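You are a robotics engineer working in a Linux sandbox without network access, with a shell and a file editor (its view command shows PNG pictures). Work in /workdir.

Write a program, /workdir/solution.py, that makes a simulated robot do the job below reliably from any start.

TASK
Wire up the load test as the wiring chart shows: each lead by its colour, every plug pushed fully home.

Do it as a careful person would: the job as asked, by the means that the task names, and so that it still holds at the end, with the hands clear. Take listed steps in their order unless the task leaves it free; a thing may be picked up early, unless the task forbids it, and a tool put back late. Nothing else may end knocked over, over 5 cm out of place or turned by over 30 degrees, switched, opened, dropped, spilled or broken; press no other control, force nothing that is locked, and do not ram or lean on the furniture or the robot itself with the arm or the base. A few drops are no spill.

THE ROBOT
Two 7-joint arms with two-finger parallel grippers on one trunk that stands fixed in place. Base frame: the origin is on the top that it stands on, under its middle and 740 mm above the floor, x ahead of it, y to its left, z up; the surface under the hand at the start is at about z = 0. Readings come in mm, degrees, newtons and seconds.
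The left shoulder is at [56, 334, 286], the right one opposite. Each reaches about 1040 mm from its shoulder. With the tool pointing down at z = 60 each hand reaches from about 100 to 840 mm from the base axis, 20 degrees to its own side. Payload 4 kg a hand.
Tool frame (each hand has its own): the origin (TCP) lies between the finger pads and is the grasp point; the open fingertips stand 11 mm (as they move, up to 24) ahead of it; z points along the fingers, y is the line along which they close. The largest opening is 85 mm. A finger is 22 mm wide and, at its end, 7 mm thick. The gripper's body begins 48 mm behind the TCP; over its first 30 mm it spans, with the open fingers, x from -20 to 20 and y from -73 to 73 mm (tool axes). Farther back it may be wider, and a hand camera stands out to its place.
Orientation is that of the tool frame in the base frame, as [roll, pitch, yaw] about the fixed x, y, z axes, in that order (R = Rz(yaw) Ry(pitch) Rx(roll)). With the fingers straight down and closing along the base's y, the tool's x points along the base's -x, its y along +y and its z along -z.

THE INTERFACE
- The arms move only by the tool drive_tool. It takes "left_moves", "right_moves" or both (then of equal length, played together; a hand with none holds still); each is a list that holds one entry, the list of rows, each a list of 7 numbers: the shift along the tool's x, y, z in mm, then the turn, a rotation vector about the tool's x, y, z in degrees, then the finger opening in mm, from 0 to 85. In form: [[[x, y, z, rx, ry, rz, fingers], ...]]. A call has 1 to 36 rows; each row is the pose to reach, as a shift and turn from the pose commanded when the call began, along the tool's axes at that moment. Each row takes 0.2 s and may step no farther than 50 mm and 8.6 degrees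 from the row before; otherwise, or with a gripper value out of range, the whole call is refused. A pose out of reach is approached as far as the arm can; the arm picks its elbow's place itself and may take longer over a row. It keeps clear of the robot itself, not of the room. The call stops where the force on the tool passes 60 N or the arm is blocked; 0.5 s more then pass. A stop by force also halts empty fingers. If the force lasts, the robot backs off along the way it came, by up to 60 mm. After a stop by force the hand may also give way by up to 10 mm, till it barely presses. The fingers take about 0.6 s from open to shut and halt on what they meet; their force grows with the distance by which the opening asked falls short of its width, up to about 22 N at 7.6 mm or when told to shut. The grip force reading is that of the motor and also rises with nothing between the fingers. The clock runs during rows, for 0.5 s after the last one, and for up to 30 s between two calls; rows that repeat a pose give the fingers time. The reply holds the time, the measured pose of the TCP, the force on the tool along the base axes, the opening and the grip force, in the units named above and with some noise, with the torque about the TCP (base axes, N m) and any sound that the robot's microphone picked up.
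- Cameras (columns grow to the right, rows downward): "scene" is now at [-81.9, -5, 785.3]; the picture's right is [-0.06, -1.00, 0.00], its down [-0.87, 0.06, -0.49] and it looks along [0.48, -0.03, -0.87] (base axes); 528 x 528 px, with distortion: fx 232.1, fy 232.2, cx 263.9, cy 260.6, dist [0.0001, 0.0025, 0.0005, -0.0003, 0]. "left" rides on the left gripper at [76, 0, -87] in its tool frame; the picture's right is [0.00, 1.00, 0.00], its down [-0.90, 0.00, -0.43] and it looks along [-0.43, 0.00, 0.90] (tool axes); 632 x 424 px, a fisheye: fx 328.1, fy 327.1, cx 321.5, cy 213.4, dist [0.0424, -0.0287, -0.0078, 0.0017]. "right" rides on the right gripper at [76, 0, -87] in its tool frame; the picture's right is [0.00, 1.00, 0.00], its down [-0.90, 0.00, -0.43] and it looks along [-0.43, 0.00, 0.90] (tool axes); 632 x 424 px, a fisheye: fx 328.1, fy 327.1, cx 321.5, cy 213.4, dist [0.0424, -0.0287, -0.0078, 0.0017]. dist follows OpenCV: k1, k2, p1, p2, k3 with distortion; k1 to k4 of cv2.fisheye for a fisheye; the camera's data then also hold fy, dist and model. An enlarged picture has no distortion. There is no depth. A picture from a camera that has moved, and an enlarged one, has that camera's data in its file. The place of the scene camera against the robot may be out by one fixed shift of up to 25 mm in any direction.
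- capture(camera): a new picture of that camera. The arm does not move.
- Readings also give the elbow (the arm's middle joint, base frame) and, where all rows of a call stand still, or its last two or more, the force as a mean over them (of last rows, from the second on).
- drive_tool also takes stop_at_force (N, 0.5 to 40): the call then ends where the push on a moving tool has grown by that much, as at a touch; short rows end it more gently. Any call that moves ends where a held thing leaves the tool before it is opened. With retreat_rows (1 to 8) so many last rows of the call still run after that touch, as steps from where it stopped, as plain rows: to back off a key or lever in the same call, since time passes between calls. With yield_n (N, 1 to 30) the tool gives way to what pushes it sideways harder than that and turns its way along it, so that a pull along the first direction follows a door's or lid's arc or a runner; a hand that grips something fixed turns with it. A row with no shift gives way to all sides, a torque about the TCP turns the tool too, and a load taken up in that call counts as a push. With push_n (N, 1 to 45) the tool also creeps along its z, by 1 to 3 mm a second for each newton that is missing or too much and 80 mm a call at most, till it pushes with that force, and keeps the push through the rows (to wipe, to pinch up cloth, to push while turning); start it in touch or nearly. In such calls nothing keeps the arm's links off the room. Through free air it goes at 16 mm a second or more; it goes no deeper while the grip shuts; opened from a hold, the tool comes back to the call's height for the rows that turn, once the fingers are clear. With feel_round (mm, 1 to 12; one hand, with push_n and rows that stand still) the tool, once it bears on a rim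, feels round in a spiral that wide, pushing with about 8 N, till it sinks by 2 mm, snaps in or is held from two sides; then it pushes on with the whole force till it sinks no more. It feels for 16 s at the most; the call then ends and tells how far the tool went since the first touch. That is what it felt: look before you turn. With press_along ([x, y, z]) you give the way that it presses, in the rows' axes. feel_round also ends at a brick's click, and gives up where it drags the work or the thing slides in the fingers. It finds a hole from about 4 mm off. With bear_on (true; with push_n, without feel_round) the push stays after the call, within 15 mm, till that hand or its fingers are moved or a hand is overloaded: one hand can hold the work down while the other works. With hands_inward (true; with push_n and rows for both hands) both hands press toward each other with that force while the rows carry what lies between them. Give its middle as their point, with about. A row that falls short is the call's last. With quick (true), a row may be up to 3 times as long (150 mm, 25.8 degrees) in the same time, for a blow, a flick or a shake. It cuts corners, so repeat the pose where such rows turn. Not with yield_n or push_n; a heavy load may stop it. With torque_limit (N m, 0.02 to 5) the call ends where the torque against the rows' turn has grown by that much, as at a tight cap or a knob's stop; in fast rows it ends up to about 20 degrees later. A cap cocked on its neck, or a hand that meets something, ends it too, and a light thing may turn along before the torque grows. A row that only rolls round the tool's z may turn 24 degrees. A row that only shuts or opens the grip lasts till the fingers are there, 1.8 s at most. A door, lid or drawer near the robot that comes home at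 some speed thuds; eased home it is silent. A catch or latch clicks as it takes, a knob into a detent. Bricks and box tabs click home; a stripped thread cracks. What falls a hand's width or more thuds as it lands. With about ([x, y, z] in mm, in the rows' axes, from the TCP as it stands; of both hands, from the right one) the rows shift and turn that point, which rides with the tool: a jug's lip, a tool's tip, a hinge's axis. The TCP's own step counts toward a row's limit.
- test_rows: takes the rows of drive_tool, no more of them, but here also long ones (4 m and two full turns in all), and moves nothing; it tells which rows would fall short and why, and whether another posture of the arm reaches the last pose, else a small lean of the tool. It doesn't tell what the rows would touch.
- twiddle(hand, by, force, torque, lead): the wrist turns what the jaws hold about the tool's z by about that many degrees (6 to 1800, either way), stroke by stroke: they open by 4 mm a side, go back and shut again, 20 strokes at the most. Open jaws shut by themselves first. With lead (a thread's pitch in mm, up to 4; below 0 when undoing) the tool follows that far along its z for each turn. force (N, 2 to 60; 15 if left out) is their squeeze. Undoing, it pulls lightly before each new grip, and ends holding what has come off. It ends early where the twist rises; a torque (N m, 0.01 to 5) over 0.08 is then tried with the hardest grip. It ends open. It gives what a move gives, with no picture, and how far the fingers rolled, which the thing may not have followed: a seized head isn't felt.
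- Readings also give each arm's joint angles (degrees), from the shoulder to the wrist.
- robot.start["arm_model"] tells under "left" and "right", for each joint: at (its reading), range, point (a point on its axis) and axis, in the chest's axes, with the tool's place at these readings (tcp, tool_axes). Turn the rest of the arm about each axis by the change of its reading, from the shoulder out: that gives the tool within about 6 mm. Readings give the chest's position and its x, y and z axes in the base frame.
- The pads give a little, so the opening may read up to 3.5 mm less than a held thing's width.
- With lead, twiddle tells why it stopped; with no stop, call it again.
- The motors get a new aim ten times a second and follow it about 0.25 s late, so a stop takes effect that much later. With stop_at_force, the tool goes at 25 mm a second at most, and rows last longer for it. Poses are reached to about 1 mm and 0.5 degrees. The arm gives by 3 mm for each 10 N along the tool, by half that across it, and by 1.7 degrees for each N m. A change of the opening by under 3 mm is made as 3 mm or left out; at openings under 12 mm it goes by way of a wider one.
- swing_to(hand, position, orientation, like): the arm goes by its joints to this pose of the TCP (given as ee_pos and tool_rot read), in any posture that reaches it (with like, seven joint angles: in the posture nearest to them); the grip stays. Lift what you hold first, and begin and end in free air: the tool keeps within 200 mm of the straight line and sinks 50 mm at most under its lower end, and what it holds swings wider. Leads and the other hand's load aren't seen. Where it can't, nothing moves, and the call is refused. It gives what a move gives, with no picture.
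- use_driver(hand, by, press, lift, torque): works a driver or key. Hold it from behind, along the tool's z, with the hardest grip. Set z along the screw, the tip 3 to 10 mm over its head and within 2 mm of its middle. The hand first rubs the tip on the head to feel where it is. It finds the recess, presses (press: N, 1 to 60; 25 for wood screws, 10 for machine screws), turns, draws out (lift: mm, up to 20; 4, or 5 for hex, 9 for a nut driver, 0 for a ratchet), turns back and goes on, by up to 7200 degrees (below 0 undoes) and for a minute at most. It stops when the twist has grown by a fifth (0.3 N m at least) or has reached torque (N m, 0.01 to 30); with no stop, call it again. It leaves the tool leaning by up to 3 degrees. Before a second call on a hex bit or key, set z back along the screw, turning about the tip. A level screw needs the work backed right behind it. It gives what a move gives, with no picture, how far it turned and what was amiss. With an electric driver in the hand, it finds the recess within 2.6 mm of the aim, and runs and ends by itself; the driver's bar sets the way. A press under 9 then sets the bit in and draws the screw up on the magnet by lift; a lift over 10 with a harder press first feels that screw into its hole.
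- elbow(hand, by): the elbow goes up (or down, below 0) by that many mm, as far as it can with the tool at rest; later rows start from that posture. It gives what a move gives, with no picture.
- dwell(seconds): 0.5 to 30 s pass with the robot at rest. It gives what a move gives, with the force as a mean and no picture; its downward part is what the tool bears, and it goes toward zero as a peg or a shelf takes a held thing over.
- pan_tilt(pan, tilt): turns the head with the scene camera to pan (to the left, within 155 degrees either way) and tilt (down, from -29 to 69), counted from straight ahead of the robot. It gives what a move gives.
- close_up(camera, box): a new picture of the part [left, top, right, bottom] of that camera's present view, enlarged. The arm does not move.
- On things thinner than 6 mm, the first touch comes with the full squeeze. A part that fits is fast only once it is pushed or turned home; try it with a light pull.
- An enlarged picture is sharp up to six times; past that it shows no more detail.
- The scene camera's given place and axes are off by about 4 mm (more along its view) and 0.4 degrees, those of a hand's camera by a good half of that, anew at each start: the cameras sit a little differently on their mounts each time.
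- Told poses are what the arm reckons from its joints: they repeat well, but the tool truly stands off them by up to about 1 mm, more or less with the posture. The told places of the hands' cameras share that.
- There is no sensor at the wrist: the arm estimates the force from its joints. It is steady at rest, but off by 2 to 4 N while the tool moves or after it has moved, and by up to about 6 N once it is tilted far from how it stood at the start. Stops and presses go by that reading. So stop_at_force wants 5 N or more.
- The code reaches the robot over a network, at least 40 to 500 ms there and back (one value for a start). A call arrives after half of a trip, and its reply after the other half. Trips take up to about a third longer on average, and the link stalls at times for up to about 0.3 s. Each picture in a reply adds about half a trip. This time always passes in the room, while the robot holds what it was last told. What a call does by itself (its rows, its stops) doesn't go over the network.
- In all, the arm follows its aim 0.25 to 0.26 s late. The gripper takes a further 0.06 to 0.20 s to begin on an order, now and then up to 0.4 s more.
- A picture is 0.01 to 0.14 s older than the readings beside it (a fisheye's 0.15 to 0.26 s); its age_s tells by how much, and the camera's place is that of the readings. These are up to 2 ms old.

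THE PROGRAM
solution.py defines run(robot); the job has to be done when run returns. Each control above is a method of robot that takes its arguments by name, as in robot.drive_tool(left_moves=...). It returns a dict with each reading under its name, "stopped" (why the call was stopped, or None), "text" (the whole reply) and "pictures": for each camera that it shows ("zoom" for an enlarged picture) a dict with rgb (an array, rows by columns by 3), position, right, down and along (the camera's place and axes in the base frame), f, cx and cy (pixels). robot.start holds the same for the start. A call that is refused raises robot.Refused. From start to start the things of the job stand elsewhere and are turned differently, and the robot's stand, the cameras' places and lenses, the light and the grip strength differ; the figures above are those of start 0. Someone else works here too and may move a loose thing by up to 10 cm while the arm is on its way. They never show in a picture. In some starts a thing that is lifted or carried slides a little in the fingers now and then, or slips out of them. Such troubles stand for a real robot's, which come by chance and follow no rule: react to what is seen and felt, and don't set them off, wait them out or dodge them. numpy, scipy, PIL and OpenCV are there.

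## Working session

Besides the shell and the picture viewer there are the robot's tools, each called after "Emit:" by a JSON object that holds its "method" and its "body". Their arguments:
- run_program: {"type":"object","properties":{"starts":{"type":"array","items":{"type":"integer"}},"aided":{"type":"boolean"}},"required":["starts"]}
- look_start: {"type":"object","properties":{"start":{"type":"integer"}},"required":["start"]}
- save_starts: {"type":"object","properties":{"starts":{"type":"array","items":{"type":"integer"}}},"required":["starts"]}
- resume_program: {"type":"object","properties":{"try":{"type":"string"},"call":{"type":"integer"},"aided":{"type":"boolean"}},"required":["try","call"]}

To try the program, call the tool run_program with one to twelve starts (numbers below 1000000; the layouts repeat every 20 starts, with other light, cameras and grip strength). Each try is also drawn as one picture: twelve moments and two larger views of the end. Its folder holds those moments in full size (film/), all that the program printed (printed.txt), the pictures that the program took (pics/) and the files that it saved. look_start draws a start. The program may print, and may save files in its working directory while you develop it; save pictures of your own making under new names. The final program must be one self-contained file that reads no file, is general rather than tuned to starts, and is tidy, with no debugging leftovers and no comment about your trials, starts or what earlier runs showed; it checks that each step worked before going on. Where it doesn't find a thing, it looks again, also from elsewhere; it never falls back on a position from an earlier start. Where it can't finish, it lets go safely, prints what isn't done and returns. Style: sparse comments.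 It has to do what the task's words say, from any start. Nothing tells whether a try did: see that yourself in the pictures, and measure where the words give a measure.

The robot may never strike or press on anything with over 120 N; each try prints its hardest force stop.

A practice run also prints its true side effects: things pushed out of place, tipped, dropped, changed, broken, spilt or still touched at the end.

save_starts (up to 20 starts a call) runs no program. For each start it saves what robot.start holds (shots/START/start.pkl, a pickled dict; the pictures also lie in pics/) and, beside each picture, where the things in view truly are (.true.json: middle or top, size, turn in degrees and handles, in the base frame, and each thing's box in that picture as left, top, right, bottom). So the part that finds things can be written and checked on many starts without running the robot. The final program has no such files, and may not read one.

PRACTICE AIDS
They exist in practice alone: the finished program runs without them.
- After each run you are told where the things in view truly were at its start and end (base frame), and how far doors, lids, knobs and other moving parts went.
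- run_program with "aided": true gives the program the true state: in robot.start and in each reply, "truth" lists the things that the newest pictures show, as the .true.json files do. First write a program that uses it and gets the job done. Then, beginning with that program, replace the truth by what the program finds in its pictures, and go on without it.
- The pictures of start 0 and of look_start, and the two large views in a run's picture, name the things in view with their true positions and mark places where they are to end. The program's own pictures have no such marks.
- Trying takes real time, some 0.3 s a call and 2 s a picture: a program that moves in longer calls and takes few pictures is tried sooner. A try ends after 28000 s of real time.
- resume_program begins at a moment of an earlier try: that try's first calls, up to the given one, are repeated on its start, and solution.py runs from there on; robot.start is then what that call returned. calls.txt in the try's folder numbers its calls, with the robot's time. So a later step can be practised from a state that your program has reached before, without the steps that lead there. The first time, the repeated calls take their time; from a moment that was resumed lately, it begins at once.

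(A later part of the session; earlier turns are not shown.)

```bash
cd /workdir; sed -n 1,420p dev/sol.py
```

```text
"""Wires the load test as its chart shows: each lead by its colour, every plug pushed home."""
from collections import Counter, namedtuple
from contextlib import suppress
from functools import partial
from itertools import product

import cv2
import numpy as np
from scipy.optimize import minimize
from scipy.spatial.transform import Rotation

X, Y, Z = np.eye(3)

# Sizes in mm. A plug's own axes: x toward the pin, origin in the middle of its body.
BODY, SIDE, TIP, RELIEF = 14.0, 6.0, 30.0, 24.0
SOCKET_Z, LEAD = 36.0, 440.0
Unit = namedtuple("Unit", "name sockets width height")
UNITS = (Unit("supply", (0, 1), 135, 116), Unit("board", (2, 3, 4, 5), 190, 90),
         Unit("ammeter", (6, 7), 130, 101), Unit("load", (8, 9), 150, 111))
TINTS = {"red": (1, .34, .31), "yellow": (1, .82, .22), "green": (.45, 1, .59), "blue": (.39, .55, 1)}
COLOURS = (*TINTS, "black")


def unit(v):
    return v / np.linalg.norm(v, axis=-1, keepdims=True)


def wrap(angle):
    return (angle + 180) % 360 - 180


def ramp(v, low, high):
    return np.clip((v - low) / (high - low), 0, 1)


def flat(heading):
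    a = np.radians(heading)
    return np.stack([np.cos(a), np.sin(a), 0 * a], -1)


def attitude(heading, pitch=0, roll=0):
    """Axes of something that points along heading, is rolled about that line and pitched up."""
    angles = np.stack(np.broadcast_arrays(-np.asarray(pitch), roll, heading), -1)
    return Rotation.from_euler("yxz", angles, degrees=True).as_matrix()


def disc(radius):
    return cv2.getStructuringElement(cv2.MORPH_ELLIPSE, (2 * radius + 1,) * 2)


# ---------------------------------------------------------------- pictures

class View:
    def __init__(self, picture, shift=0):
        self.picture = picture
        self.rgb = picture["rgb"].astype(np.float32)
        self.position = np.array(picture["position"], float) + shift
        self.axes = np.array([picture[k] for k in ("right", "down", "along")], float)

    def project(self, points):
        p = self.picture
        local = (np.asarray(points) - self.position) @ self.axes.T
        plane = local[..., :2] / np.maximum(local[..., 2:], 1)
        if p.get("model") == "fisheye":
            radius = np.linalg.norm(plane, axis=-1, keepdims=True) + 1e-9
            angle = np.arctan(radius)
            plane = plane / radius * angle * np.polyval([*p["dist"][::-1], 1], angle ** 2)
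        return plane * p["f"] + (p["cx"], p["cy"])

    def sample(self, grid):
        """The colours at a grid of places, below zero where they are out of view."""
        pixels = self.project(grid).astype(np.float32)
        rgb = cv2.remap(self.rgb, pixels, None, cv2.INTER_LINEAR, borderMode=cv2.BORDER_REPLICATE)
        rgb[((pixels < 0) | (pixels > np.array(self.rgb.shape[1::-1]) - 1)).any(-1)] = -1
        return rgb

    def slide(self, point, axis, level):
        """Where the line of sight through point meets the plane axis = level."""
        ray = point - self.position
        return self.position + ray * (level - self.position @ axis) / (ray @ axis)


def grid(origin, rows, row_steps, columns, column_steps):
    return origin + np.multiply.outer(row_steps, rows)[:, None] + np.multiply.outer(column_steps, columns)


def read(image, places):
    """Values of an image at (row, column) places."""
    cells = np.clip(np.rint(places).astype(int), 0, np.array(image.shape) - 1)
    return image[cells[..., 0], cells[..., 1]]


def peaks(score, floor, apart):
    top = cv2.dilate(score, np.ones((2 * apart + 1,) * 2, np.uint8))
    found = []
    for cell in sorted(np.argwhere((score >= top) & (score > floor)), key=lambda c: -score[tuple(c)]):
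        if all(np.abs(cell - other).max() > apart for other in found):
            found.append(cell)
    return found


def chroma(rgb):
    log = np.log(np.maximum(rgb, 0) + .03)
    return log - log.mean(-1, keepdims=True)


def white_of(rgb):
    """The colour of the plain grey that fills most of the picture."""
    seen = rgb[rgb[..., 0] >= 0]
    plain = seen[(np.ptp(seen, axis=1) < .35 * seen.max(1)) & (seen.max(1) > np.percentile(seen.max(1), 40))]
    return np.median(plain if len(plain) else seen, axis=0)


def depth_of(rgb, colour):
    tint = chroma(np.array(TINTS[colour]))
    return chroma(rgb) @ tint / (tint @ tint)


def likeness(rgb, colour, around=1.0, floor=.2):
    """0 to 1 for each pixel. rgb is divided by white; black is judged against the brightness around."""
    c = chroma(rgb)
    if colour == "black":
        dark = ramp(rgb.max(-1) / around, .62, .36) * ramp(np.linalg.norm(c, axis=-1), .4, .25)
        return np.float32(dark * (rgb[..., 0] >= 0))
    hue = unit(c + 1e-6) @ unit(chroma(np.array(TINTS[colour])))
    return np.float32(ramp(depth_of(rgb, colour), floor, .6 + floor * .7) * ramp(hue, .86, .93))


def surroundings(rgb, width):
    light = cv2.blur(np.float32(rgb.max(-1)), (3, 3))
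    return np.maximum(cv2.morphologyEx(light, cv2.MORPH_CLOSE, np.ones((width, width), np.uint8)), .05)


# ---------------------------------------------------------------- chart and sockets

def read_chart(view, middle):
    """The colour of the line under each of the ten terminals, from left to right."""
    votes = Counter()
    for slope in (0, -.03, .03, -.06, .06):
        rgb = view.sample(grid(middle + 150 * X, Z, np.arange(60, 300., 1.5), -Y + slope * Z, np.arange(-330, 330., .7)))
        rgb /= white_of(rgb)
        around = surroundings(rgb, 25)
        maps = np.array([likeness(rgb, colour, around) for colour in COLOURS])
        kinds = np.where(maps.max(0) > .4, maps.argmax(0), -1)
        for row in kinds:
            edges = np.flatnonzero(np.diff(np.r_[0, row >= 0, 0]))
            lines = [np.bincount(row[a:b]).argmax() for a, b in zip(edges[::2], edges[1::2]) if 3 <= b - a <= 14]
            for first in range(len(lines) - 9):
                ten = lines[first:first + 10]
                if all(ten.count(k) == 2 for k in range(len(COLOURS))):
                    votes[tuple(COLOURS[k] for k in ten)] += 1
    (best, count), (_, other) = (votes.most_common(2) + [(None, 0)] * 2)[:2]
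    return best if count >= 6 and count > 3 * other else None


def ring_match(image, step, bands):
    """Weighted means over the circular bands (inner, outer, weight) about each pixel."""
    reach = int(max(band[1] for band in bands) / step) + 1
    radius = np.hypot(*np.mgrid[-reach:reach + 1, -reach:reach + 1]) * step
    kernel = 0
    for inner, outer, weight in bands:
        band = ramp(radius, inner - step / 2, inner + step / 2) * ramp(radius, outer + step / 2, outer - step / 2)
        kernel = kernel + weight * band / band.sum()
    return cv2.filter2D(np.float32(image), -1, np.float32(kernel), borderType=cv2.BORDER_REPLICATE)


def ring_scores(view, places, step):
    """How well a red and a black socket ring fit at each place of an upright grid."""
    rgb = view.sample(places)
    unseen = ring_match(rgb[..., 0] < 0, step, [(-1, 10, 1)]) > .02
    c = chroma(rgb / 100)
    red = ramp(c[..., 0] - c[..., 1:].max(-1), .15, .6)
    pale = np.log(np.maximum(rgb.max(-1), 0) + 5) + np.linalg.norm(c, axis=-1)
    scores = (ring_match(red, step, [(4.2, 8, 1), (9.3, 12, -1), (-1, 2.5, -.3)]),
              ring_match(pale, step, [(4.2, 8, -1.3), (9.3, 11.5, 1), (2.3, 3.5, .3)]))
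    return [np.where(unseen, 0, score) for score in scores]


def find_pairs(view, faces):
    """Socket pairs (red, then black on its right) on upright faces near the given x, best first."""
    step, found = .5, []
    for face in faces:
        foot = face * X + SOCKET_Z * Z
        span = np.arange(-600, 600, step)
        span = span[view.sample(grid(foot, Z, [0], Y, span))[0, :, 0] >= 0]
        if len(span) < 200:
            continue
        places = grid(foot, Z, np.arange(-50, 50, step), Y, span)
        red, black = ring_scores(view, places, step)
        for row, column in peaks(red, .35, 20):
            top, left = max(row - 10, 0), max(column - 112, 0)
            window = black[top:row + 11, left:max(column - 70, 1)]
            cell = np.add(np.unravel_index(window.argmax(), window.shape), (top, left))
            pair = np.array([view.slide(places[tuple(c)], Z, SOCKET_Z) for c in ((row, column), cell)])
            if window.max() > .15:
                found.append((red[row, column] + min(window.max(), .5), pair))
    pairs = []
    for _, pair in sorted(found, key=lambda f: -f[0]):
        if all(np.linalg.norm(pair[0] - other[0]) > 30 for other in pairs):
            pairs.append(pair)
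    return pairs


# ---------------------------------------------------------------- plugs

Plug = namedtuple("Plug", "colour at heading score")


class Table:
    """The table from above, a pixel to the millimetre, as one likeness map for each colour."""

    def __init__(self, views, low, high):
        self.low = np.array(low, float)
        self.places = grid(np.r_[low, SIDE], X, np.arange(high[0] - low[0]), Y, np.arange(high[1] - low[1]))
        rgb = np.full(self.places.shape, -1, np.float32)
        for view in views:
            rgb = np.where(rgb < 0, view.sample(self.places), rgb)
        self.views, self.white = views, white_of(rgb)
        self.rgb = rgb / self.white
        around = surroundings(self.rgb, 31)
        self.maps = {colour: likeness(self.rgb, colour, around) for colour in COLOURS}

    def blank(self, mask):
        for image in self.maps.values():
            image[mask] = 0

    def under(self, image, points):
        return read(image, points[..., :2] - self.low)

    def bulky(self):
        """Where there is something thicker than a cord."""
        return np.any([cv2.morphologyEx(np.uint8(m > .4), cv2.MORPH_OPEN, disc(4)) for m in self.maps.values()], 0)

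    def on_cord(self, plug):
        """Whether a long thin line leaves the plug's back."""
        thin = np.any([m > .3 for m in self.maps.values()], 0) & ~cv2.dilate(np.uint8(self.bulky()), disc(1)).astype(bool)
        _, labels, stats, _ = cv2.connectedComponentsWithStats(cv2.dilate(np.uint8(thin), disc(2)))
        behind = self.under(labels, plug.at + np.array(list(product(range(-36, -23, 3), (-3, 0, 3), (0,))))
                            @ attitude(plug.heading).T)
        return any(label and np.hypot(*stats[label, 2:4]) > 130 for label in behind)

    def plugs(self, colour):
        """Places that look like a plug with a cord, best first."""
        image = cv2.GaussianBlur(self.maps[colour], (0, 0), .7)
        headings, ahead, aside = np.array(list(product(range(0, 360, 6), range(-12, 13, 2), (-2, 0, 2)))).T
        along, across = flat(headings)[:, :2], flat(headings + 90)[:, :2]
        found = []
        for cell in peaks(cv2.GaussianBlur(image, (0, 0), 4), .5, 8):
            middles = cell + ahead[:, None] * along + aside[:, None] * across

            def mean(xs, ys):
                x, y = np.array(list(product(xs, ys))).T[:, :, None, None]
                return read(image, middles + x * along + y * across).mean(0)

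            body = range(-12, 13, 3)
            tail = np.max([mean((-30, -33, -36), (y,)) for y in range(-6, 7, 2)], axis=0)
            score = (mean(body, (-4, -2, 2, 4)) + .3 * mean((-17, -20, -23), (0,)) + .3 * tail
                     - np.maximum(mean(body, (-9,)), mean(body, (9,))) - .5 * mean((-23, -27, -31), (-7, 7))
                     - .5 * mean((19, 23), (-4, 4)) - .5 * mean((22, 28, 34), (0,))) / 1.6
            best = score.argmax()
            found.append(Plug(colour, np.r_[middles[best] + self.low, SIDE], float(headings[best]), score[best]))
        plugs = []
        for plug in sorted(found, key=lambda p: -p.score):
            if plug.score > .45 and all(np.linalg.norm(plug.at - other.at) > 13 for other in plugs):
                plugs.append(plug)
        return plugs


def plug_parts():
    corners = np.array(list(product((-1, 1), repeat=3)))
    body = np.vstack([corners * (np.array([BODY, SIDE, SIDE]) - 1 + axis) for axis in (X, Y, Z, np.full(3, .58))])
    rim = flat(np.arange(0, 360, 20.))[:, [2, 0, 1]]
    return body, np.vstack([rim * 4.8 - BODY * X, rim * 3 - RELIEF * X])


PLUG_PARTS = plug_parts()


def silhouette(view, parts):
    mask = np.zeros(view.rgb.shape[:2], np.uint8)
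    for part in parts:
        cv2.fillConvexPoly(mask, cv2.convexHull(np.int32(16 * view.project(part))), 255, cv2.LINE_8, 4)
    return mask


def outline(view, at, axes):
    return silhouette(view, [at + part @ axes.T for part in PLUG_PARTS])


def fit_outline(view, evidence, place, steps, start=0, spread=np.inf):
    """The changes, fed to place(), at which the plug's outline covers most evidence; and how well it does."""
    area = np.count_nonzero(outline(view, *place(np.zeros(len(steps)))))

    def cover(change):
        mask = outline(view, *place(change))
        return cv2.mean(evidence, mask)[0] * cv2.countNonZero(mask) / max(area, 1)

    change = np.zeros(len(steps)) + start
    for size in (1, -.5):
        simplex = np.vstack([change, change + size * np.diag(steps)])
        change = minimize(lambda c: .002 * np.sum((c / spread) ** 2) - cover(c), change, method="Nelder-Mead",
                          options=dict(initial_simplex=simplex, xatol=.03, fatol=1e-4)).x
    return change, cover(change)


# ---------------------------------------------------------------- arms
# A pose is (x, y, z, heading, tilt, roll). At zero angles the fingers point down, the camera is on the near side.

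DOWN = np.diag([-1., 1, -1])
FINGERTIP = 24.0
SHOULDER, UPPER_ARM, FOREARM, HAND = np.array([60., 330, 285]), 420.8, 314.4, 309.6
ELBOW_OUT = 460  # a wall may stand beside the bench
# Both arms' columns, the parked arm's upper arm and the head's mast, as seen by the left arm.
TRUNK = (((60, 330, 0), (60, 330, 285), 50), ((60, -330, 0), (60, -330, 285), 50),
         ((60, -330, 285), (-26, -357, 696), 50), ((0, 0, 0), (-80, 0, 785), 40))


def pose_at(point, heading, tilt, roll=0):
    return np.r_[point, heading, tilt, roll]


def moved(pose, shift):
    return pose + np.r_[shift, 0, 0, 0]


def raised(pose, by):
    """The pose drawn back along the fingers."""
    return moved(pose, by * attitude(*pose[3:])[:, 2])


def above(pose, height):
    return np.r_[pose[:2], max(pose[2], height), pose[3:]]


def between(poses, shift, turn):
    """Poses in even steps along a chain of poses, without the first."""
    legs = []
    for a, b in zip(poses, poses[1:]):
        count = int(max(np.linalg.norm(b[:3] - a[:3]) / shift, np.linalg.norm(b[3:] - a[3:]) / turn)) + 1
        legs.append(np.linspace(a, b, count + 1)[1:])
    return np.vstack(legs)


def posture(side, poses, swing):
    """Joint angles and elbow places (mirrored to the left arm), with the elbow swung out by so many degrees."""
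    def angle(a, b, axis):
        return np.degrees(np.arctan2((np.cross(a, b) * axis).sum(-1), (a * b).sum(-1)))

    poses = np.atleast_2d(poses) * (1, side, 1, side, 1, side)
    axes = attitude(*poses[:, 3:].T)
    fingers, jaws = -axes[:, :, 2], axes[:, :, 1]
    span = poses[:, :3] - HAND * fingers - SHOULDER
    length, line = np.linalg.norm(span, axis=1, keepdims=True), unit(span)
    up = unit(Z - line * line[:, 2:])
    ahead = (UPPER_ARM ** 2 - FOREARM ** 2 + length ** 2) / (2 * length)
    out = np.cos(np.radians(swing)) * up + np.sin(np.radians(swing)) * np.cross(up, line)
    elbow = ahead * line + np.sqrt(np.maximum(UPPER_ARM ** 2 - ahead ** 2, 1)) * out
    upper, fore = unit(elbow), unit(span - elbow)
    second, fourth, sixth = unit(np.cross(Z, upper)), unit(np.cross(upper, fore)), unit(np.cross(fore, fingers))
    joints = np.stack([-np.degrees(np.arctan2(upper[:, 1], upper[:, 0])), angle(Z, upper, second),
                       angle(second, fourth, upper), angle(upper, fore, fourth), angle(fourth, sixth, fore),
                       angle(fore, fingers, sixth), wrap(angle(sixth, jaws, fingers) + 180)], -1)
    return joints, elbow + SHOULDER


def distance_to(points, a, b):
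    a, b = np.array(a, float), np.array(b, float)
    along = np.clip((points - a) @ (b - a) / ((b - a) @ (b - a)), 0, 1)
    return np.linalg.norm(points - a - along[..., None] * (b - a), axis=-1)


def ease(side, poses):
    """What there is to spare, in degrees or mm, before a joint's limit or the robot's own body."""
    poses, spare = np.atleast_2d(poses), []
    for swing in (0, 15):
        joints, elbow = posture(side, poses, swing)
        spare += [142 - joints[:, 3], joints[:, 3] - 32, 114 - joints[:, 5], joints[:, 5] - 12,
                  166 - abs(joints[:, 6]), ELBOW_OUT - elbow[:, 1]]
    for offset, radius in (((-76, 0, 87), 42), ((0, 0, 80), 70), ((0, 0, 200), 65), ((0, 0, HAND), 72)):
        points = (poses[:, :3] + attitude(*poses[:, 3:].T) @ offset) * (1, side, 1)
        spare += [distance_to(points, a, b) - radius - girth for a, b, girth in TRUNK]
    return np.min(spare)


def finger_offset(view, pose, gap):
    """How far a hand's camera sits from its told place, from the edges of the open fingers against a pale ground."""
    axes, scan, normals, offsets = attitude(*pose[3:]), np.arange(-9, 9, .1), [], []
    for side in (-1, 1):
        for edge, along, inward, half in (((11, side * gap / 2, 10), Z, side * Y, 1),
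                                          ((-11, side * (gap / 2 + 3.5), -7.3), Y, Z, 8)):
            edge, along, inward = pose[:3] + axes @ edge, axes @ along, axes @ inward
            light = view.sample(grid(edge, along, np.linspace(-half, half, 17), inward, scan)).mean(-1)
            light = np.percentile(light, 15, axis=0)
            pale, dark = light[:10].mean(), light.min()
            if pale < 1.5 * dark + 5:
                return np.full(3, np.nan)
            seen = edge + inward * scan[np.argmax(light < .7 * pale + .3 * dark)]
            normals.append(unit(np.cross(seen - view.position, along)))
            offsets.append(normals[-1] @ (edge - view.position))
    return np.linalg.lstsq(np.array(normals), offsets, rcond=None)[0] @ axes


class Arm:
    def __init__(self, cell, name):
        self.cell, self.name = cell, name
        self.side = 1 if name == "left" else -1
        self.heading, self.opening, self.parked = 0., 30., False
        self.picture = cell.state["pictures"][name]
        here, view = self.pose(), View(self.picture)
        self.lens_at = (view.position - here[:3]) @ attitude(*here[3:])
        self.lens_axes = view.axes @ attitude(*here[3:])
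        self.lens_offset = np.zeros(3)

    def reading(self, name):
        return np.array(self.cell.state[f"{self.name}_{name}"], float)

    def pose(self):
        axes = Rotation.from_euler("xyz", self.reading("tool_rot"), degrees=True).as_matrix() @ DOWN
        pitch, roll, heading = Rotation.from_matrix(axes).as_euler("yxz", degrees=True)
        return pose_at(self.reading("ee_pos"), self.heading + wrap(heading - self.heading), -pitch, roll)
```

```bash
cd /workdir; sed -n 420,860p dev/sol.py
```

```text
        return pose_at(self.reading("ee_pos"), self.heading + wrap(heading - self.heading), -pitch, roll)

    def holding(self):
        return 9.5 < self.reading("finger_gap") < 13.5

    def drive(self, rows, **options):
        self.parked = False
        rows = [[float(v) for v in row] for row in rows]
        return self.cell.call("drive_tool", **{f"{self.name}_moves": [rows]}, **options)

    def glide(self, *targets, step=35, **options):
        """Straight lines through the targets. True if the hand got there."""
        path = between([self.pose(), *targets], step, 6.5)
        path = np.vstack([path, path[-1:]])
        for part in np.array_split(path, len(path) // 30 + 1):
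            here = self.pose()
            axes = attitude(*here[3:]) @ DOWN
            turns = Rotation.from_matrix(axes.T @ attitude(*part[:, 3:].T) @ DOWN).as_rotvec(degrees=True)
            reply = self.drive(np.c_[(part[:, :3] - here[:3]) @ axes, turns, np.full(len(part), self.opening)], **options)
            nearest = min(part[::-1], key=lambda pose: np.linalg.norm(pose[:3] - self.reading("ee_pos")))
            self.heading = nearest[3]
            if reply["stopped"] or np.linalg.norm(part[-1, :3] - self.reading("ee_pos")) > 10:
                return False
        return True

    def press(self, shift, force):
        """Moves by shift or till that force is met. The arm is springy, so what strain is left is taken back."""
        aim = moved(self.pose(), shift)
        self.glide(aim, step=max(2, np.linalg.norm(shift) / 26), stop_at_force=force)
        if not self.cell.state["stopped"] and np.linalg.norm((aim - self.pose())[:3]) > 2:
            self.glide(2 * self.pose() - aim, step=10)

    def fingers(self, *openings):
        self.opening = openings[-1]
        self.drive([[0] * 6 + [opening] for opening in openings for _ in range(2)])

    def swing(self, pose):
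        joints = posture(self.side, pose, 5)[0][0]
        if abs(joints[0]) > 100:
            joints[:3] = wrap(joints[0] + 180), -joints[1], wrap(joints[2] + 180)
        angles = Rotation.from_matrix(attitude(*pose[3:]) @ DOWN).as_euler("xyz", degrees=True)
        try:
            self.cell.call("swing_to", hand=self.name, position=pose[:3].tolist(), orientation=angles.tolist(),
                           like=joints.tolist())
        except self.cell.robot.Refused as why:
            note("swing refused", why)  #dbg
            return False
        self.heading, self.parked = pose[3], False
        return np.linalg.norm(self.pose()[:3] - pose[:3]) < 10

    def reach(self, pose):
        """Swings to a pose in free air, if need be by way of the middle of the bench."""
        return self.swing(pose) or self.swing(np.r_[300, pose[1] / 3, 330, pose[3:]]) and self.glide(pose)

    def let_go(self):
        self.fingers(24)
        self.park()

    def park(self):
        if self.parked:
            return
        here = self.pose()
        if here[2] < 190:
            self.glide(raised(here, 50), above(raised(here, 50), 200))
        rest = pose_at((420, 395 * self.side, 492), 25 * self.side, 30)
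        if not self.swing(rest):
            self.glide(above(self.pose(), 400))
            self.swing(rest)
        self.parked = True

    def look(self, points):
        here = self.pose()
        axes = attitude(*here[3:])
        right, down, along = self.lens_axes @ axes.T
        lens = dict(self.picture, position=here[:3] + axes @ self.lens_at, right=right, down=down, along=along)
        return self.cell.close_up(self.name, View(lens, axes @ self.lens_offset), points, axes @ self.lens_offset)

    def calibrate(self):
        """Measures how the camera sits on its mount, by the hand's own fingers."""
        self.fingers(85, 85)
        for turn in ((0, 0, 0), (20, -25, 0), (-30, -15, 0)):
            if any(turn):
                self.glide(self.pose() + np.r_[0, 0, 0, turn])
            here = self.pose()
            axes, gap = attitude(*here[3:]), self.reading("finger_gap")
            view = self.look(here[:3] + box(np.zeros(3), 14, 52, 16) @ axes.T)
            offset = finger_offset(view, here, gap)
            view.position += axes @ np.nan_to_num(offset)
            rest = finger_offset(view, here, gap)
            note("lens", self.name, offset, rest)  #dbg
            if np.linalg.norm(offset) < 10 and np.linalg.norm(rest) < .7:
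                self.lens_offset = offset + rest
                break
        self.fingers(30)


def box(middle, *half):
    return middle + np.array(list(product((-1, 1), repeat=3))) * half


# ---------------------------------------------------------------- choosing a grip

class Grip(namedtuple("Grip", "skew tilt back clear")):
    """How the hand stands to a plug: turned, tilted, set back, and how high its tips stay."""

    @property
    def opening(self):
        return 23 + .35 * abs(self.skew)

    @property
    def cost(self):
        return 1.5 * (self.skew / 35) ** 2 + (self.tilt - 11) / 25 + .8 * (self.clear > 3) + .5 * (self.back > 5)

    def pose(self, plug):
        heading = plug.heading + self.skew
        axes = attitude(heading, self.tilt)
        tip = plug.at - self.back * flat(heading) + axes[:, 2] * (self.clear + 11 * axes[2, 0] - SIDE) / axes[2, 2]
        return pose_at(tip + FINGERTIP * axes[:, 2], heading, self.tilt)

    def points(self):
        """Points on the hand's outside, and on the area that its tips sweep, in the axes of a plug at the origin."""
        half, levels = self.opening / 2, np.arange(0, 131, 10.)
        steps = (0, 12, 50, 72, 100, 130)
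        deep = np.interp(levels, steps, (11, 11, 16, 20, 20, 40))
        wide = np.interp(levels, steps, (half + 7, half + 15, half + 38, 60 + half / 4, 64 + half / 4, 45))
        shell = [(i * d, j * w, z) for z, d, w in zip(levels, deep, wide) for i in (-1, 0, 1) for j in (-1, 1)]
        shell += product((-98, -76, -54), (-24, 0, 24), (95,))
        across = np.linspace(7.5, half + 8, 6)
        tips = list(product(np.linspace(-11, 11, 9), np.r_[across, -across], (0,)))
        way = np.vstack([np.array(shell) + lift * Z for lift in (0, 30, 70)])
        pose = self.pose(Plug(None, SIDE * Z, 0, 0))
        return [pose[:3] + (points - FINGERTIP * Z) @ attitude(*pose[3:]).T for points in (way, np.array(tips))]


GRIPS = [Grip(*g) for g in product(range(-40, 41, 10), (11, 17, 24), (2.5, 6), (.5, 4.2))]
SHELLS, TIPS = (np.array(points) for points in zip(*(grip.points() for grip in GRIPS)))
PINCH = Grip(0, 0, 0, 0)  # for a cord


class Ground:
    """How high things stand on the table: those not to be touched, and the leads."""

    def __init__(self, table, cell):
        self.table, self.fixed = table, {cell.chart[socket] for socket in cell.done}
        x, y = table.places[..., 0], table.places[..., 1]
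        hard = np.where((np.hypot(x, y) < 55) | (x < 75) & (abs(y) < 30), 125., 0)
        hard[(np.hypot(x, y) < 28) | (np.hypot(x - SHOULDER[0], abs(y) - SHOULDER[1]) < 50)] = 300
        for each in UNITS:
            hard = np.where(cell.footprint(each, table.places), np.maximum(hard, each.height), hard)
        soft = np.zeros(x.shape, np.float32)
        for colour, image in table.maps.items():
            points = table.places[image > .5]
            height = np.full(len(points), 3.8)
            for socket in cell.plugged(colour):
                away = np.linalg.norm(points - cell.sockets[socket], axis=1)
                height = np.maximum(height, 42 * ramp(away, 150, 50))
            points += (cell.eye.position - points) * ((height - SIDE) / cell.eye.position[2])[:, None]
            cells = np.clip(np.rint(points[:, :2] - table.low).astype(int), 0, np.array(x.shape) - 1)
            np.maximum.at(soft, tuple(cells.T), height)
        for socket in cell.done:
            hard[np.linalg.norm(table.places - cell.sockets[socket] * (1, 1, 0) + 18 * X, axis=-1) < 19] += 44
        self.soft, self.bulky = soft, table.bulky()
        self.hard = [cv2.dilate(np.float32(hard), disc(margin)) for margin in (3, 9)]
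        self.room = cv2.distanceTransform(np.uint8((soft == 0) & (hard == 0)), cv2.DIST_L2, 3)

    def hindrance(self, plug, shells, tips):
        """For each way of setting the hand about this plug, how much else it would meet."""
        under = self.table.under
        local = (self.table.places - plug.at) @ attitude(plug.heading)
        own = (abs(local[..., 0] + 3) < 26) & (abs(local[..., 1]) < 8.5)
        soft = np.where(own, 0, np.maximum(self.soft, 13 * self.bulky))
        shells, tips = (plug.at * (1, 1, 0) + points @ attitude(plug.heading).T for points in (shells, tips))
        hit, near = ((under(hard, shells) > shells[..., 2]).any(-1) for hard in self.hard)
        pressed = np.clip(under(soft, tips) - tips[..., 2], 0, 6).sum(-1)
        brushed = (under(soft, shells) > shells[..., 2] + 2).sum(-1)
        covered = self.crossed(plug, COLOURS, -BODY)
        return np.where(hit, np.inf, near + 6 * covered + np.minimum(pressed / 6, 8) + .3 * brushed)

    def grips(self, plug):
        """The grips that keep clear of the units, as (cost, grip)."""
        return [(grip.cost + cost, grip) for grip, cost in zip(GRIPS, self.hindrance(plug, SHELLS, TIPS)) if cost < 99]

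    def crossed(self, plug, colours, back):
        """Whether another cord runs over the plug, from its front to so far back."""
        strip = grid(plug.at, flat(plug.heading), np.arange(back, BODY), flat(plug.heading + 90), np.arange(-3, 4))
        others = [self.table.maps[colour] for colour in colours if colour != plug.colour]
        return sum((self.table.under(image, strip) > .5).sum() for image in others) > 11

    def way_out(self, side, plug, grip):
        """How far the held plug can be slid ahead over the table."""
        shell = plug.at * (1, 1, 0) + np.vstack([grip.points()[0], box((15, 0, 8), 15, 6, 0)]) @ attitude(plug.heading).T
        for run in range(10, SLIDE + 1, 10):
            shift = run * flat(plug.heading) + SKIM * Z
            if ((self.table.under(self.hard[0], shell + shift) > shell[:, 2] + SKIM).any()
                    or ease(side, moved(grip.pose(plug), shift)) < 0):
                return run - 10
        return SLIDE

    def cord(self, colour):
        """Places where this lead's cord lies flat and straight, and its heading at each."""
        image = self.table.maps[colour]
        _, labels, stats, _ = cv2.connectedComponentsWithStats(cv2.dilate(np.uint8(image > .4), disc(5)))
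        long = np.hypot(stats[:, 2], stats[:, 3])[labels] > 130
        near_bulk = cv2.dilate(np.uint8(self.bulky), disc(12)) > 0
        points = self.table.places[(image > .6) & long & (self.soft < 5) & ~near_bulk][::7]
        headings = np.arange(0, 180, 10.)
        lines = points[:, None, None] + np.multiply.outer(np.arange(-16, 17, 2), flat(headings))
        along = self.table.under(image, lines).mean(1)
        straight = along.max(1) > .7
        return points[straight], headings[along.argmax(1)][straight]


# ---------------------------------------------------------------- the job

Hold = namedtuple("Hold", "at tilt")  # a held plug's middle in the hand's axes, and the tilt that makes it level
Plan = namedtuple("Plan", "cost arm plug grip socket roll slide landing")
Step = namedtuple("Step", "cost do")
STAND_OFF, HANG, SLIDE, SKIM = 55, 520, 90, 5
RIM = 12.5  # a plug that stops this far short of home stands on the socket's rim
PATIENCE = 30


def hold_of(pose, plug):
    return Hold((plug.at - pose[:3]) @ attitude(*pose[3:]), pose[4])


def carrying(hold, middle, heading, roll=0):
    """The hand's pose that puts the held plug's middle there, level."""
    return pose_at(middle - attitude(heading, hold.tilt, roll) @ hold.at, heading, hold.tilt, roll)


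def held(pose, hold):
    return pose[:3] + attitude(*pose[3:]) @ hold.at


def lying_hold(view, pose, hold, colour):
    """Where a gripped plug lies, by its front edge; None if there is none, or another cord is caught with it."""
    level = attitude(0, -hold.tilt)
    along, across, up = (attitude(*pose[3:]) @ level).T
    front = held(pose, hold) + (BODY - .4) * along + (SIDE - .4) * up
    ahead, white = np.arange(-20, 20, .25), white_of(view.rgb[:len(view.rgb) // 3])
    rgb = np.maximum(view.sample(grid(front, along, ahead, across, np.r_[-4.5:-2.4:.5, 2.5:4.6:.5])), 0) / white
    own, log = likeness(rgb, colour, 1.3, .1).mean(1), np.log(rgb + .04)

    def edge(k):
        contrast = np.linalg.norm(log[k + 1:k + 6].mean(0) - log[k - 5:k].mean(0), axis=-1).mean()
        return min(contrast, 1) * own[k - 24:k].mean() * (1 - .7 * own[k:k + 8].mean()) + .05 * contrast

    best = max(range(24, len(ahead) - 8), key=edge)
    top = view.sample(grid(front + ahead[best] * along, along, np.arange(-28, -2, .5), across, np.arange(-6, 6, .5)))
    foreign = np.max([likeness(top / white, other) for other in TINTS if other != colour], 0).mean()
    note("lying", ahead[best], foreign, edge(best))  #dbg
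    return hold._replace(at=hold.at + ahead[best] * level[:, 0]) if edge(best) > .25 and foreign < .08 else None


def carried_hold(view, pose, hold, colour):
    """Where a carried plug sits and how it is pitched, by its outline against the table; or None."""
    axes, level = attitude(*pose[3:]), attitude(0, -hold.tilt)
    rgb = view.rgb / white_of(view.rgb[:len(view.rgb) // 3])
    pads = silhouette(view, [pose[:3] + box((0, y, 0), 11, 10, FINGERTIP) @ axes.T for y in (-15.7, 15.7)]) > 0
    like = likeness(rgb, "black") * ~pads
    if colour == "black":
        evidence = np.float32(np.where(pads, 0, 3 * like - 2))
    else:
        like = np.maximum(like, likeness(rgb, colour))
        evidence = np.float32(np.where(pads, 1.5 * like - .5, 3 * like - 2))

    def changed(change):
        return Hold(hold.at + level @ (change[0], 0, change[1]), hold.tilt + change[2])

    def place(change):
        return held(pose, changed(change)), axes @ attitude(0, -changed(change).tilt)

    starts = [np.array([.63 * k, .78 * k, pitch]) for k in range(-8, 9) for pitch in range(-24, 25, 6)]
    start = max(starts, key=lambda change: evidence[outline(view, *place(change)) > 0].sum())
    change, cover = fit_outline(view, evidence, place, (1.5, 1.5, 3), start, (.8, .8, 6))
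    note("hold", change, cover)  #dbg
    return changed(change) if cover > .3 else None


class Cell:
    def __init__(self, robot):
        self.robot, self.state = robot, robot.start
        self.arms = [Arm(self, "left"), Arm(self, "right")]
        self.shift = np.zeros(3)
        self.eye = self.sockets = self.surveyed = self.row = self.tops = self.chart = None
        self.done = set()
        self.setbacks, self.tries = [], Counter()
        self.snapped = False

    def call(self, name, **arguments):
        self.state = {**self.state, **getattr(self.robot, name)(**arguments)}
        self.snapped |= "snap" in self.state["text"]
        return self.state

    def close_up(self, camera, view, points, shift):
        pixels = view.project(points)
        size = np.array(view.rgb.shape[1::-1])
        half = min(np.ptp(pixels, axis=0).max(), size.min() - 2) / 2
        middle = np.clip((pixels.min(0) + pixels.max(0)) / 2, half, size - half)
        reply = self.call("close_up", camera=camera, box=[int(v) for v in np.r_[middle - half, middle + half]])
        return View(reply["pictures"]["zoom"], shift)

    def overview(self):
        for arm in self.arms:
            arm.park()
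        return [self.close_up("scene", self.eye, box((215, y, 20), 215, 240, 20), self.shift) for y in (210, -230)]

    def plugged(self, colour):
        return [socket for socket in self.done if self.chart[socket] == colour]

    def wanting(self, colour):
        return [socket for socket, each in enumerate(self.chart) if each == colour and socket not in self.done]

    def unfinished(self):
        return [colour for colour in COLOURS if self.wanting(colour)]

    def facing(self, socket):
        """The heading on which a plug goes into this socket."""
        across = self.sockets[socket & ~1] - self.sockets[socket | 1]
        return -np.degrees(np.arctan2(across[0], across[1]))

    def footprint(self, each, points, margin=0):
        local = (points - self.sockets[list(each.sockets)].mean(0)) @ attitude(self.facing(each.sockets[0]))
        return (local[..., 0] > -margin) & (abs(local[..., 1]) < each.width / 2 + margin)

    # ---- getting to know the bench

    def find_sockets(self):
        for tilt in (62, 54, 68):
            self.call("pan_tilt", pan=0, tilt=tilt)
            self.eye = View(self.call("capture", camera="scene")["pictures"]["scene"], self.shift)
            views, pairs = self.overview(), []
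            for pair in (pair for view in views for pair in find_pairs(view, (280, 340, 400))):
                if all(np.linalg.norm(pair[0] - other[0]) > 30 for other in pairs):
                    pairs.append(pair)
            note("pairs", np.array(pairs)[:, :, :2].reshape(-1, 4))  #dbg
            if len(pairs) >= 5:
                row = np.median([pair[0, 0] for pair in pairs])
                pairs = sorted(pairs, key=lambda pair: abs(pair[0, 0] - row))[:5]
                self.sockets = np.vstack(sorted(pairs, key=lambda pair: -pair[0, 1]))
                if self.survey():
                    return True
        return False

    def survey(self):
        """Measures the sockets with the hands' cameras, and from that where the scene camera really is."""
        seen = {}
        for arm, group in zip(self.arms, (self.sockets[:6], self.sockets[4:])):
            middle = group.mean(0)
            arm.swing(pose_at((middle[0] - 45, middle[1], 230), 0, 10))
            view = arm.look(box(middle, 10, np.ptp(group[:, 1]) / 2 + 45, 20))
            arm.park()
            for pair in find_pairs(view, middle[0] + np.array([-40, 0, 30])):
                gaps = np.linalg.norm(self.sockets[::2] - pair[0], axis=1)
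                if gaps.min() < 42:
                    seen.setdefault(2 * gaps.argmin(), pair)
        if len(seen) < 4:
            return False
        found = [socket + k for socket in seen for k in (0, 1)]
        measured = np.vstack(list(seen.values()))
        rays = unit(self.sockets - self.eye.position)
        across = np.eye(3) - rays[found, :, None] * rays[found, None, :]
        eye = np.linalg.lstsq(np.vstack(across), np.einsum("nij,nj->ni", across, measured).ravel(), rcond=None)[0]
        self.shift = self.shift + eye - self.eye.position
        self.eye.position = eye
        self.sockets = eye + rays * ((SOCKET_Z - eye[2]) / rays[:, 2:])
        self.sockets[found] = measured
        self.surveyed, self.row = self.sockets.copy(), np.percentile(self.sockets[:, 0], 80)
        note("sockets", self.shift, len(seen), self.sockets[:, :2].ravel())  #dbg
        return True

    def find_chart(self):
        middle = self.sockets.mean(0) * (1, 1, 0)
        for half in (250, 330, 200):
            view = self.close_up("scene", self.eye, box(middle + (170, 0, 190), 50, half, 110), self.shift)
            self.chart = read_chart(view, middle)
            if self.chart:
                return True
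        return False

    def top_views(self):
        """For each unit a point on its top, and a function that gives the view from above about that point."""
        def top(origin, width, turn=0., margin=0):
            rows, columns = (np.arange(-half - margin, half + margin) for half in (48, width // 2 - 3))
            return cv2.blur(view.sample(grid(origin, flat(turn), rows, flat(turn + 90), columns)), (3, 3))

        view = self.close_up("scene", self.eye, box(self.surveyed.mean(0) + (45, 0, 60), 60, 380, 0), self.shift)
        origins = [self.surveyed[list(each.sockets)].mean(0) + (45, 0, each.height - SOCKET_Z) for each in UNITS]
        return [(origin, partial(top, origin, each.width)) for origin, each in zip(origins, UNITS)]

    def follow_units(self):
        """Finds each unit again by the look of its top, and moves its sockets along."""
        views, margin = self.top_views(), 100
        self.tops = self.tops or [top() for _, top in views]
        for each, known, (origin, top) in zip(UNITS, self.tops, views):
            matches = []
            for turn in sorted(np.arange(-25., 26), key=abs):
                scores = cv2.matchTemplate(top(turn, margin), known, cv2.TM_CCOEFF_NORMED)
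                _, score, _, (column, row) = cv2.minMaxLoc(scores)
                matches.append((score, turn, row - margin, column - margin))
                if score > .99 or abs(turn) > 2 + abs(max(matches)[1]) and max(matches)[0] > .9:
                    break
            score, turn, *shift = max(matches)
            if turn or any(shift) or score < .9: note("unit", each.name, score, turn, shift)  #dbg
            if score > .6:
                local = self.surveyed[list(each.sockets)] - origin + (*shift, 0)
                self.sockets[list(each.sockets)] = origin + local @ attitude(turn).T

    def stands_in(self, views, white, socket):
        """Whether a plug of the right colour is seen in this socket."""
        along, across, _ = attitude(self.facing(socket)).T
        parts = (grid(self.sockets[socket] + SIDE * Z, along, np.arange(-25, -7), across, np.arange(-4, 5)),
                 grid(self.sockets[socket] + 2 * Z, along, np.arange(-36, -28), across, np.arange(-2, 3)))
        like = min(likeness(np.max([view.sample(part) for view in views], 0) / white, self.chart[socket]).mean()
                   for part in parts)
        if (like > .4) != (socket in self.done) or .25 < like < .6: note("check", socket, like)  #dbg
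        return like > .4

    def inspect(self, socket):
        """The same, seen from close by and from the side."""
        middle = self.sockets[socket]
        arm = self.arms[int(middle[1] < 0)]
        arm.swing(pose_at(middle + (25, -100 * arm.side, 175), 0, 0))
        view = arm.look(box(middle - 35 * X, 45, 45, 0))
        arm.park()
        note("inspect", socket)  #dbg
        return self.stands_in([view], white_of(view.rgb[:len(view.rgb) // 2]), socket)

    def table_in(self, views, low, high):
        table = Table(views, low, high)
        table.blank(np.any([self.footprint(each, table.places, 3) for each in UNITS], 0))
        return table

    def loose_plugs(self, table):
        plugs = []
        for colour in self.unfinished():
            ends = [table.views[0].slide(self.sockets[socket] - BODY * X, Z, SIDE) for socket in self.plugged(colour)]
            loose = [plug for plug in table.plugs(colour)[:6]
                     if all(np.linalg.norm(plug.at - end) > 22 for end in ends) and table.on_cord(plug)]
            plugs += loose[:2 - len(ends)]
```

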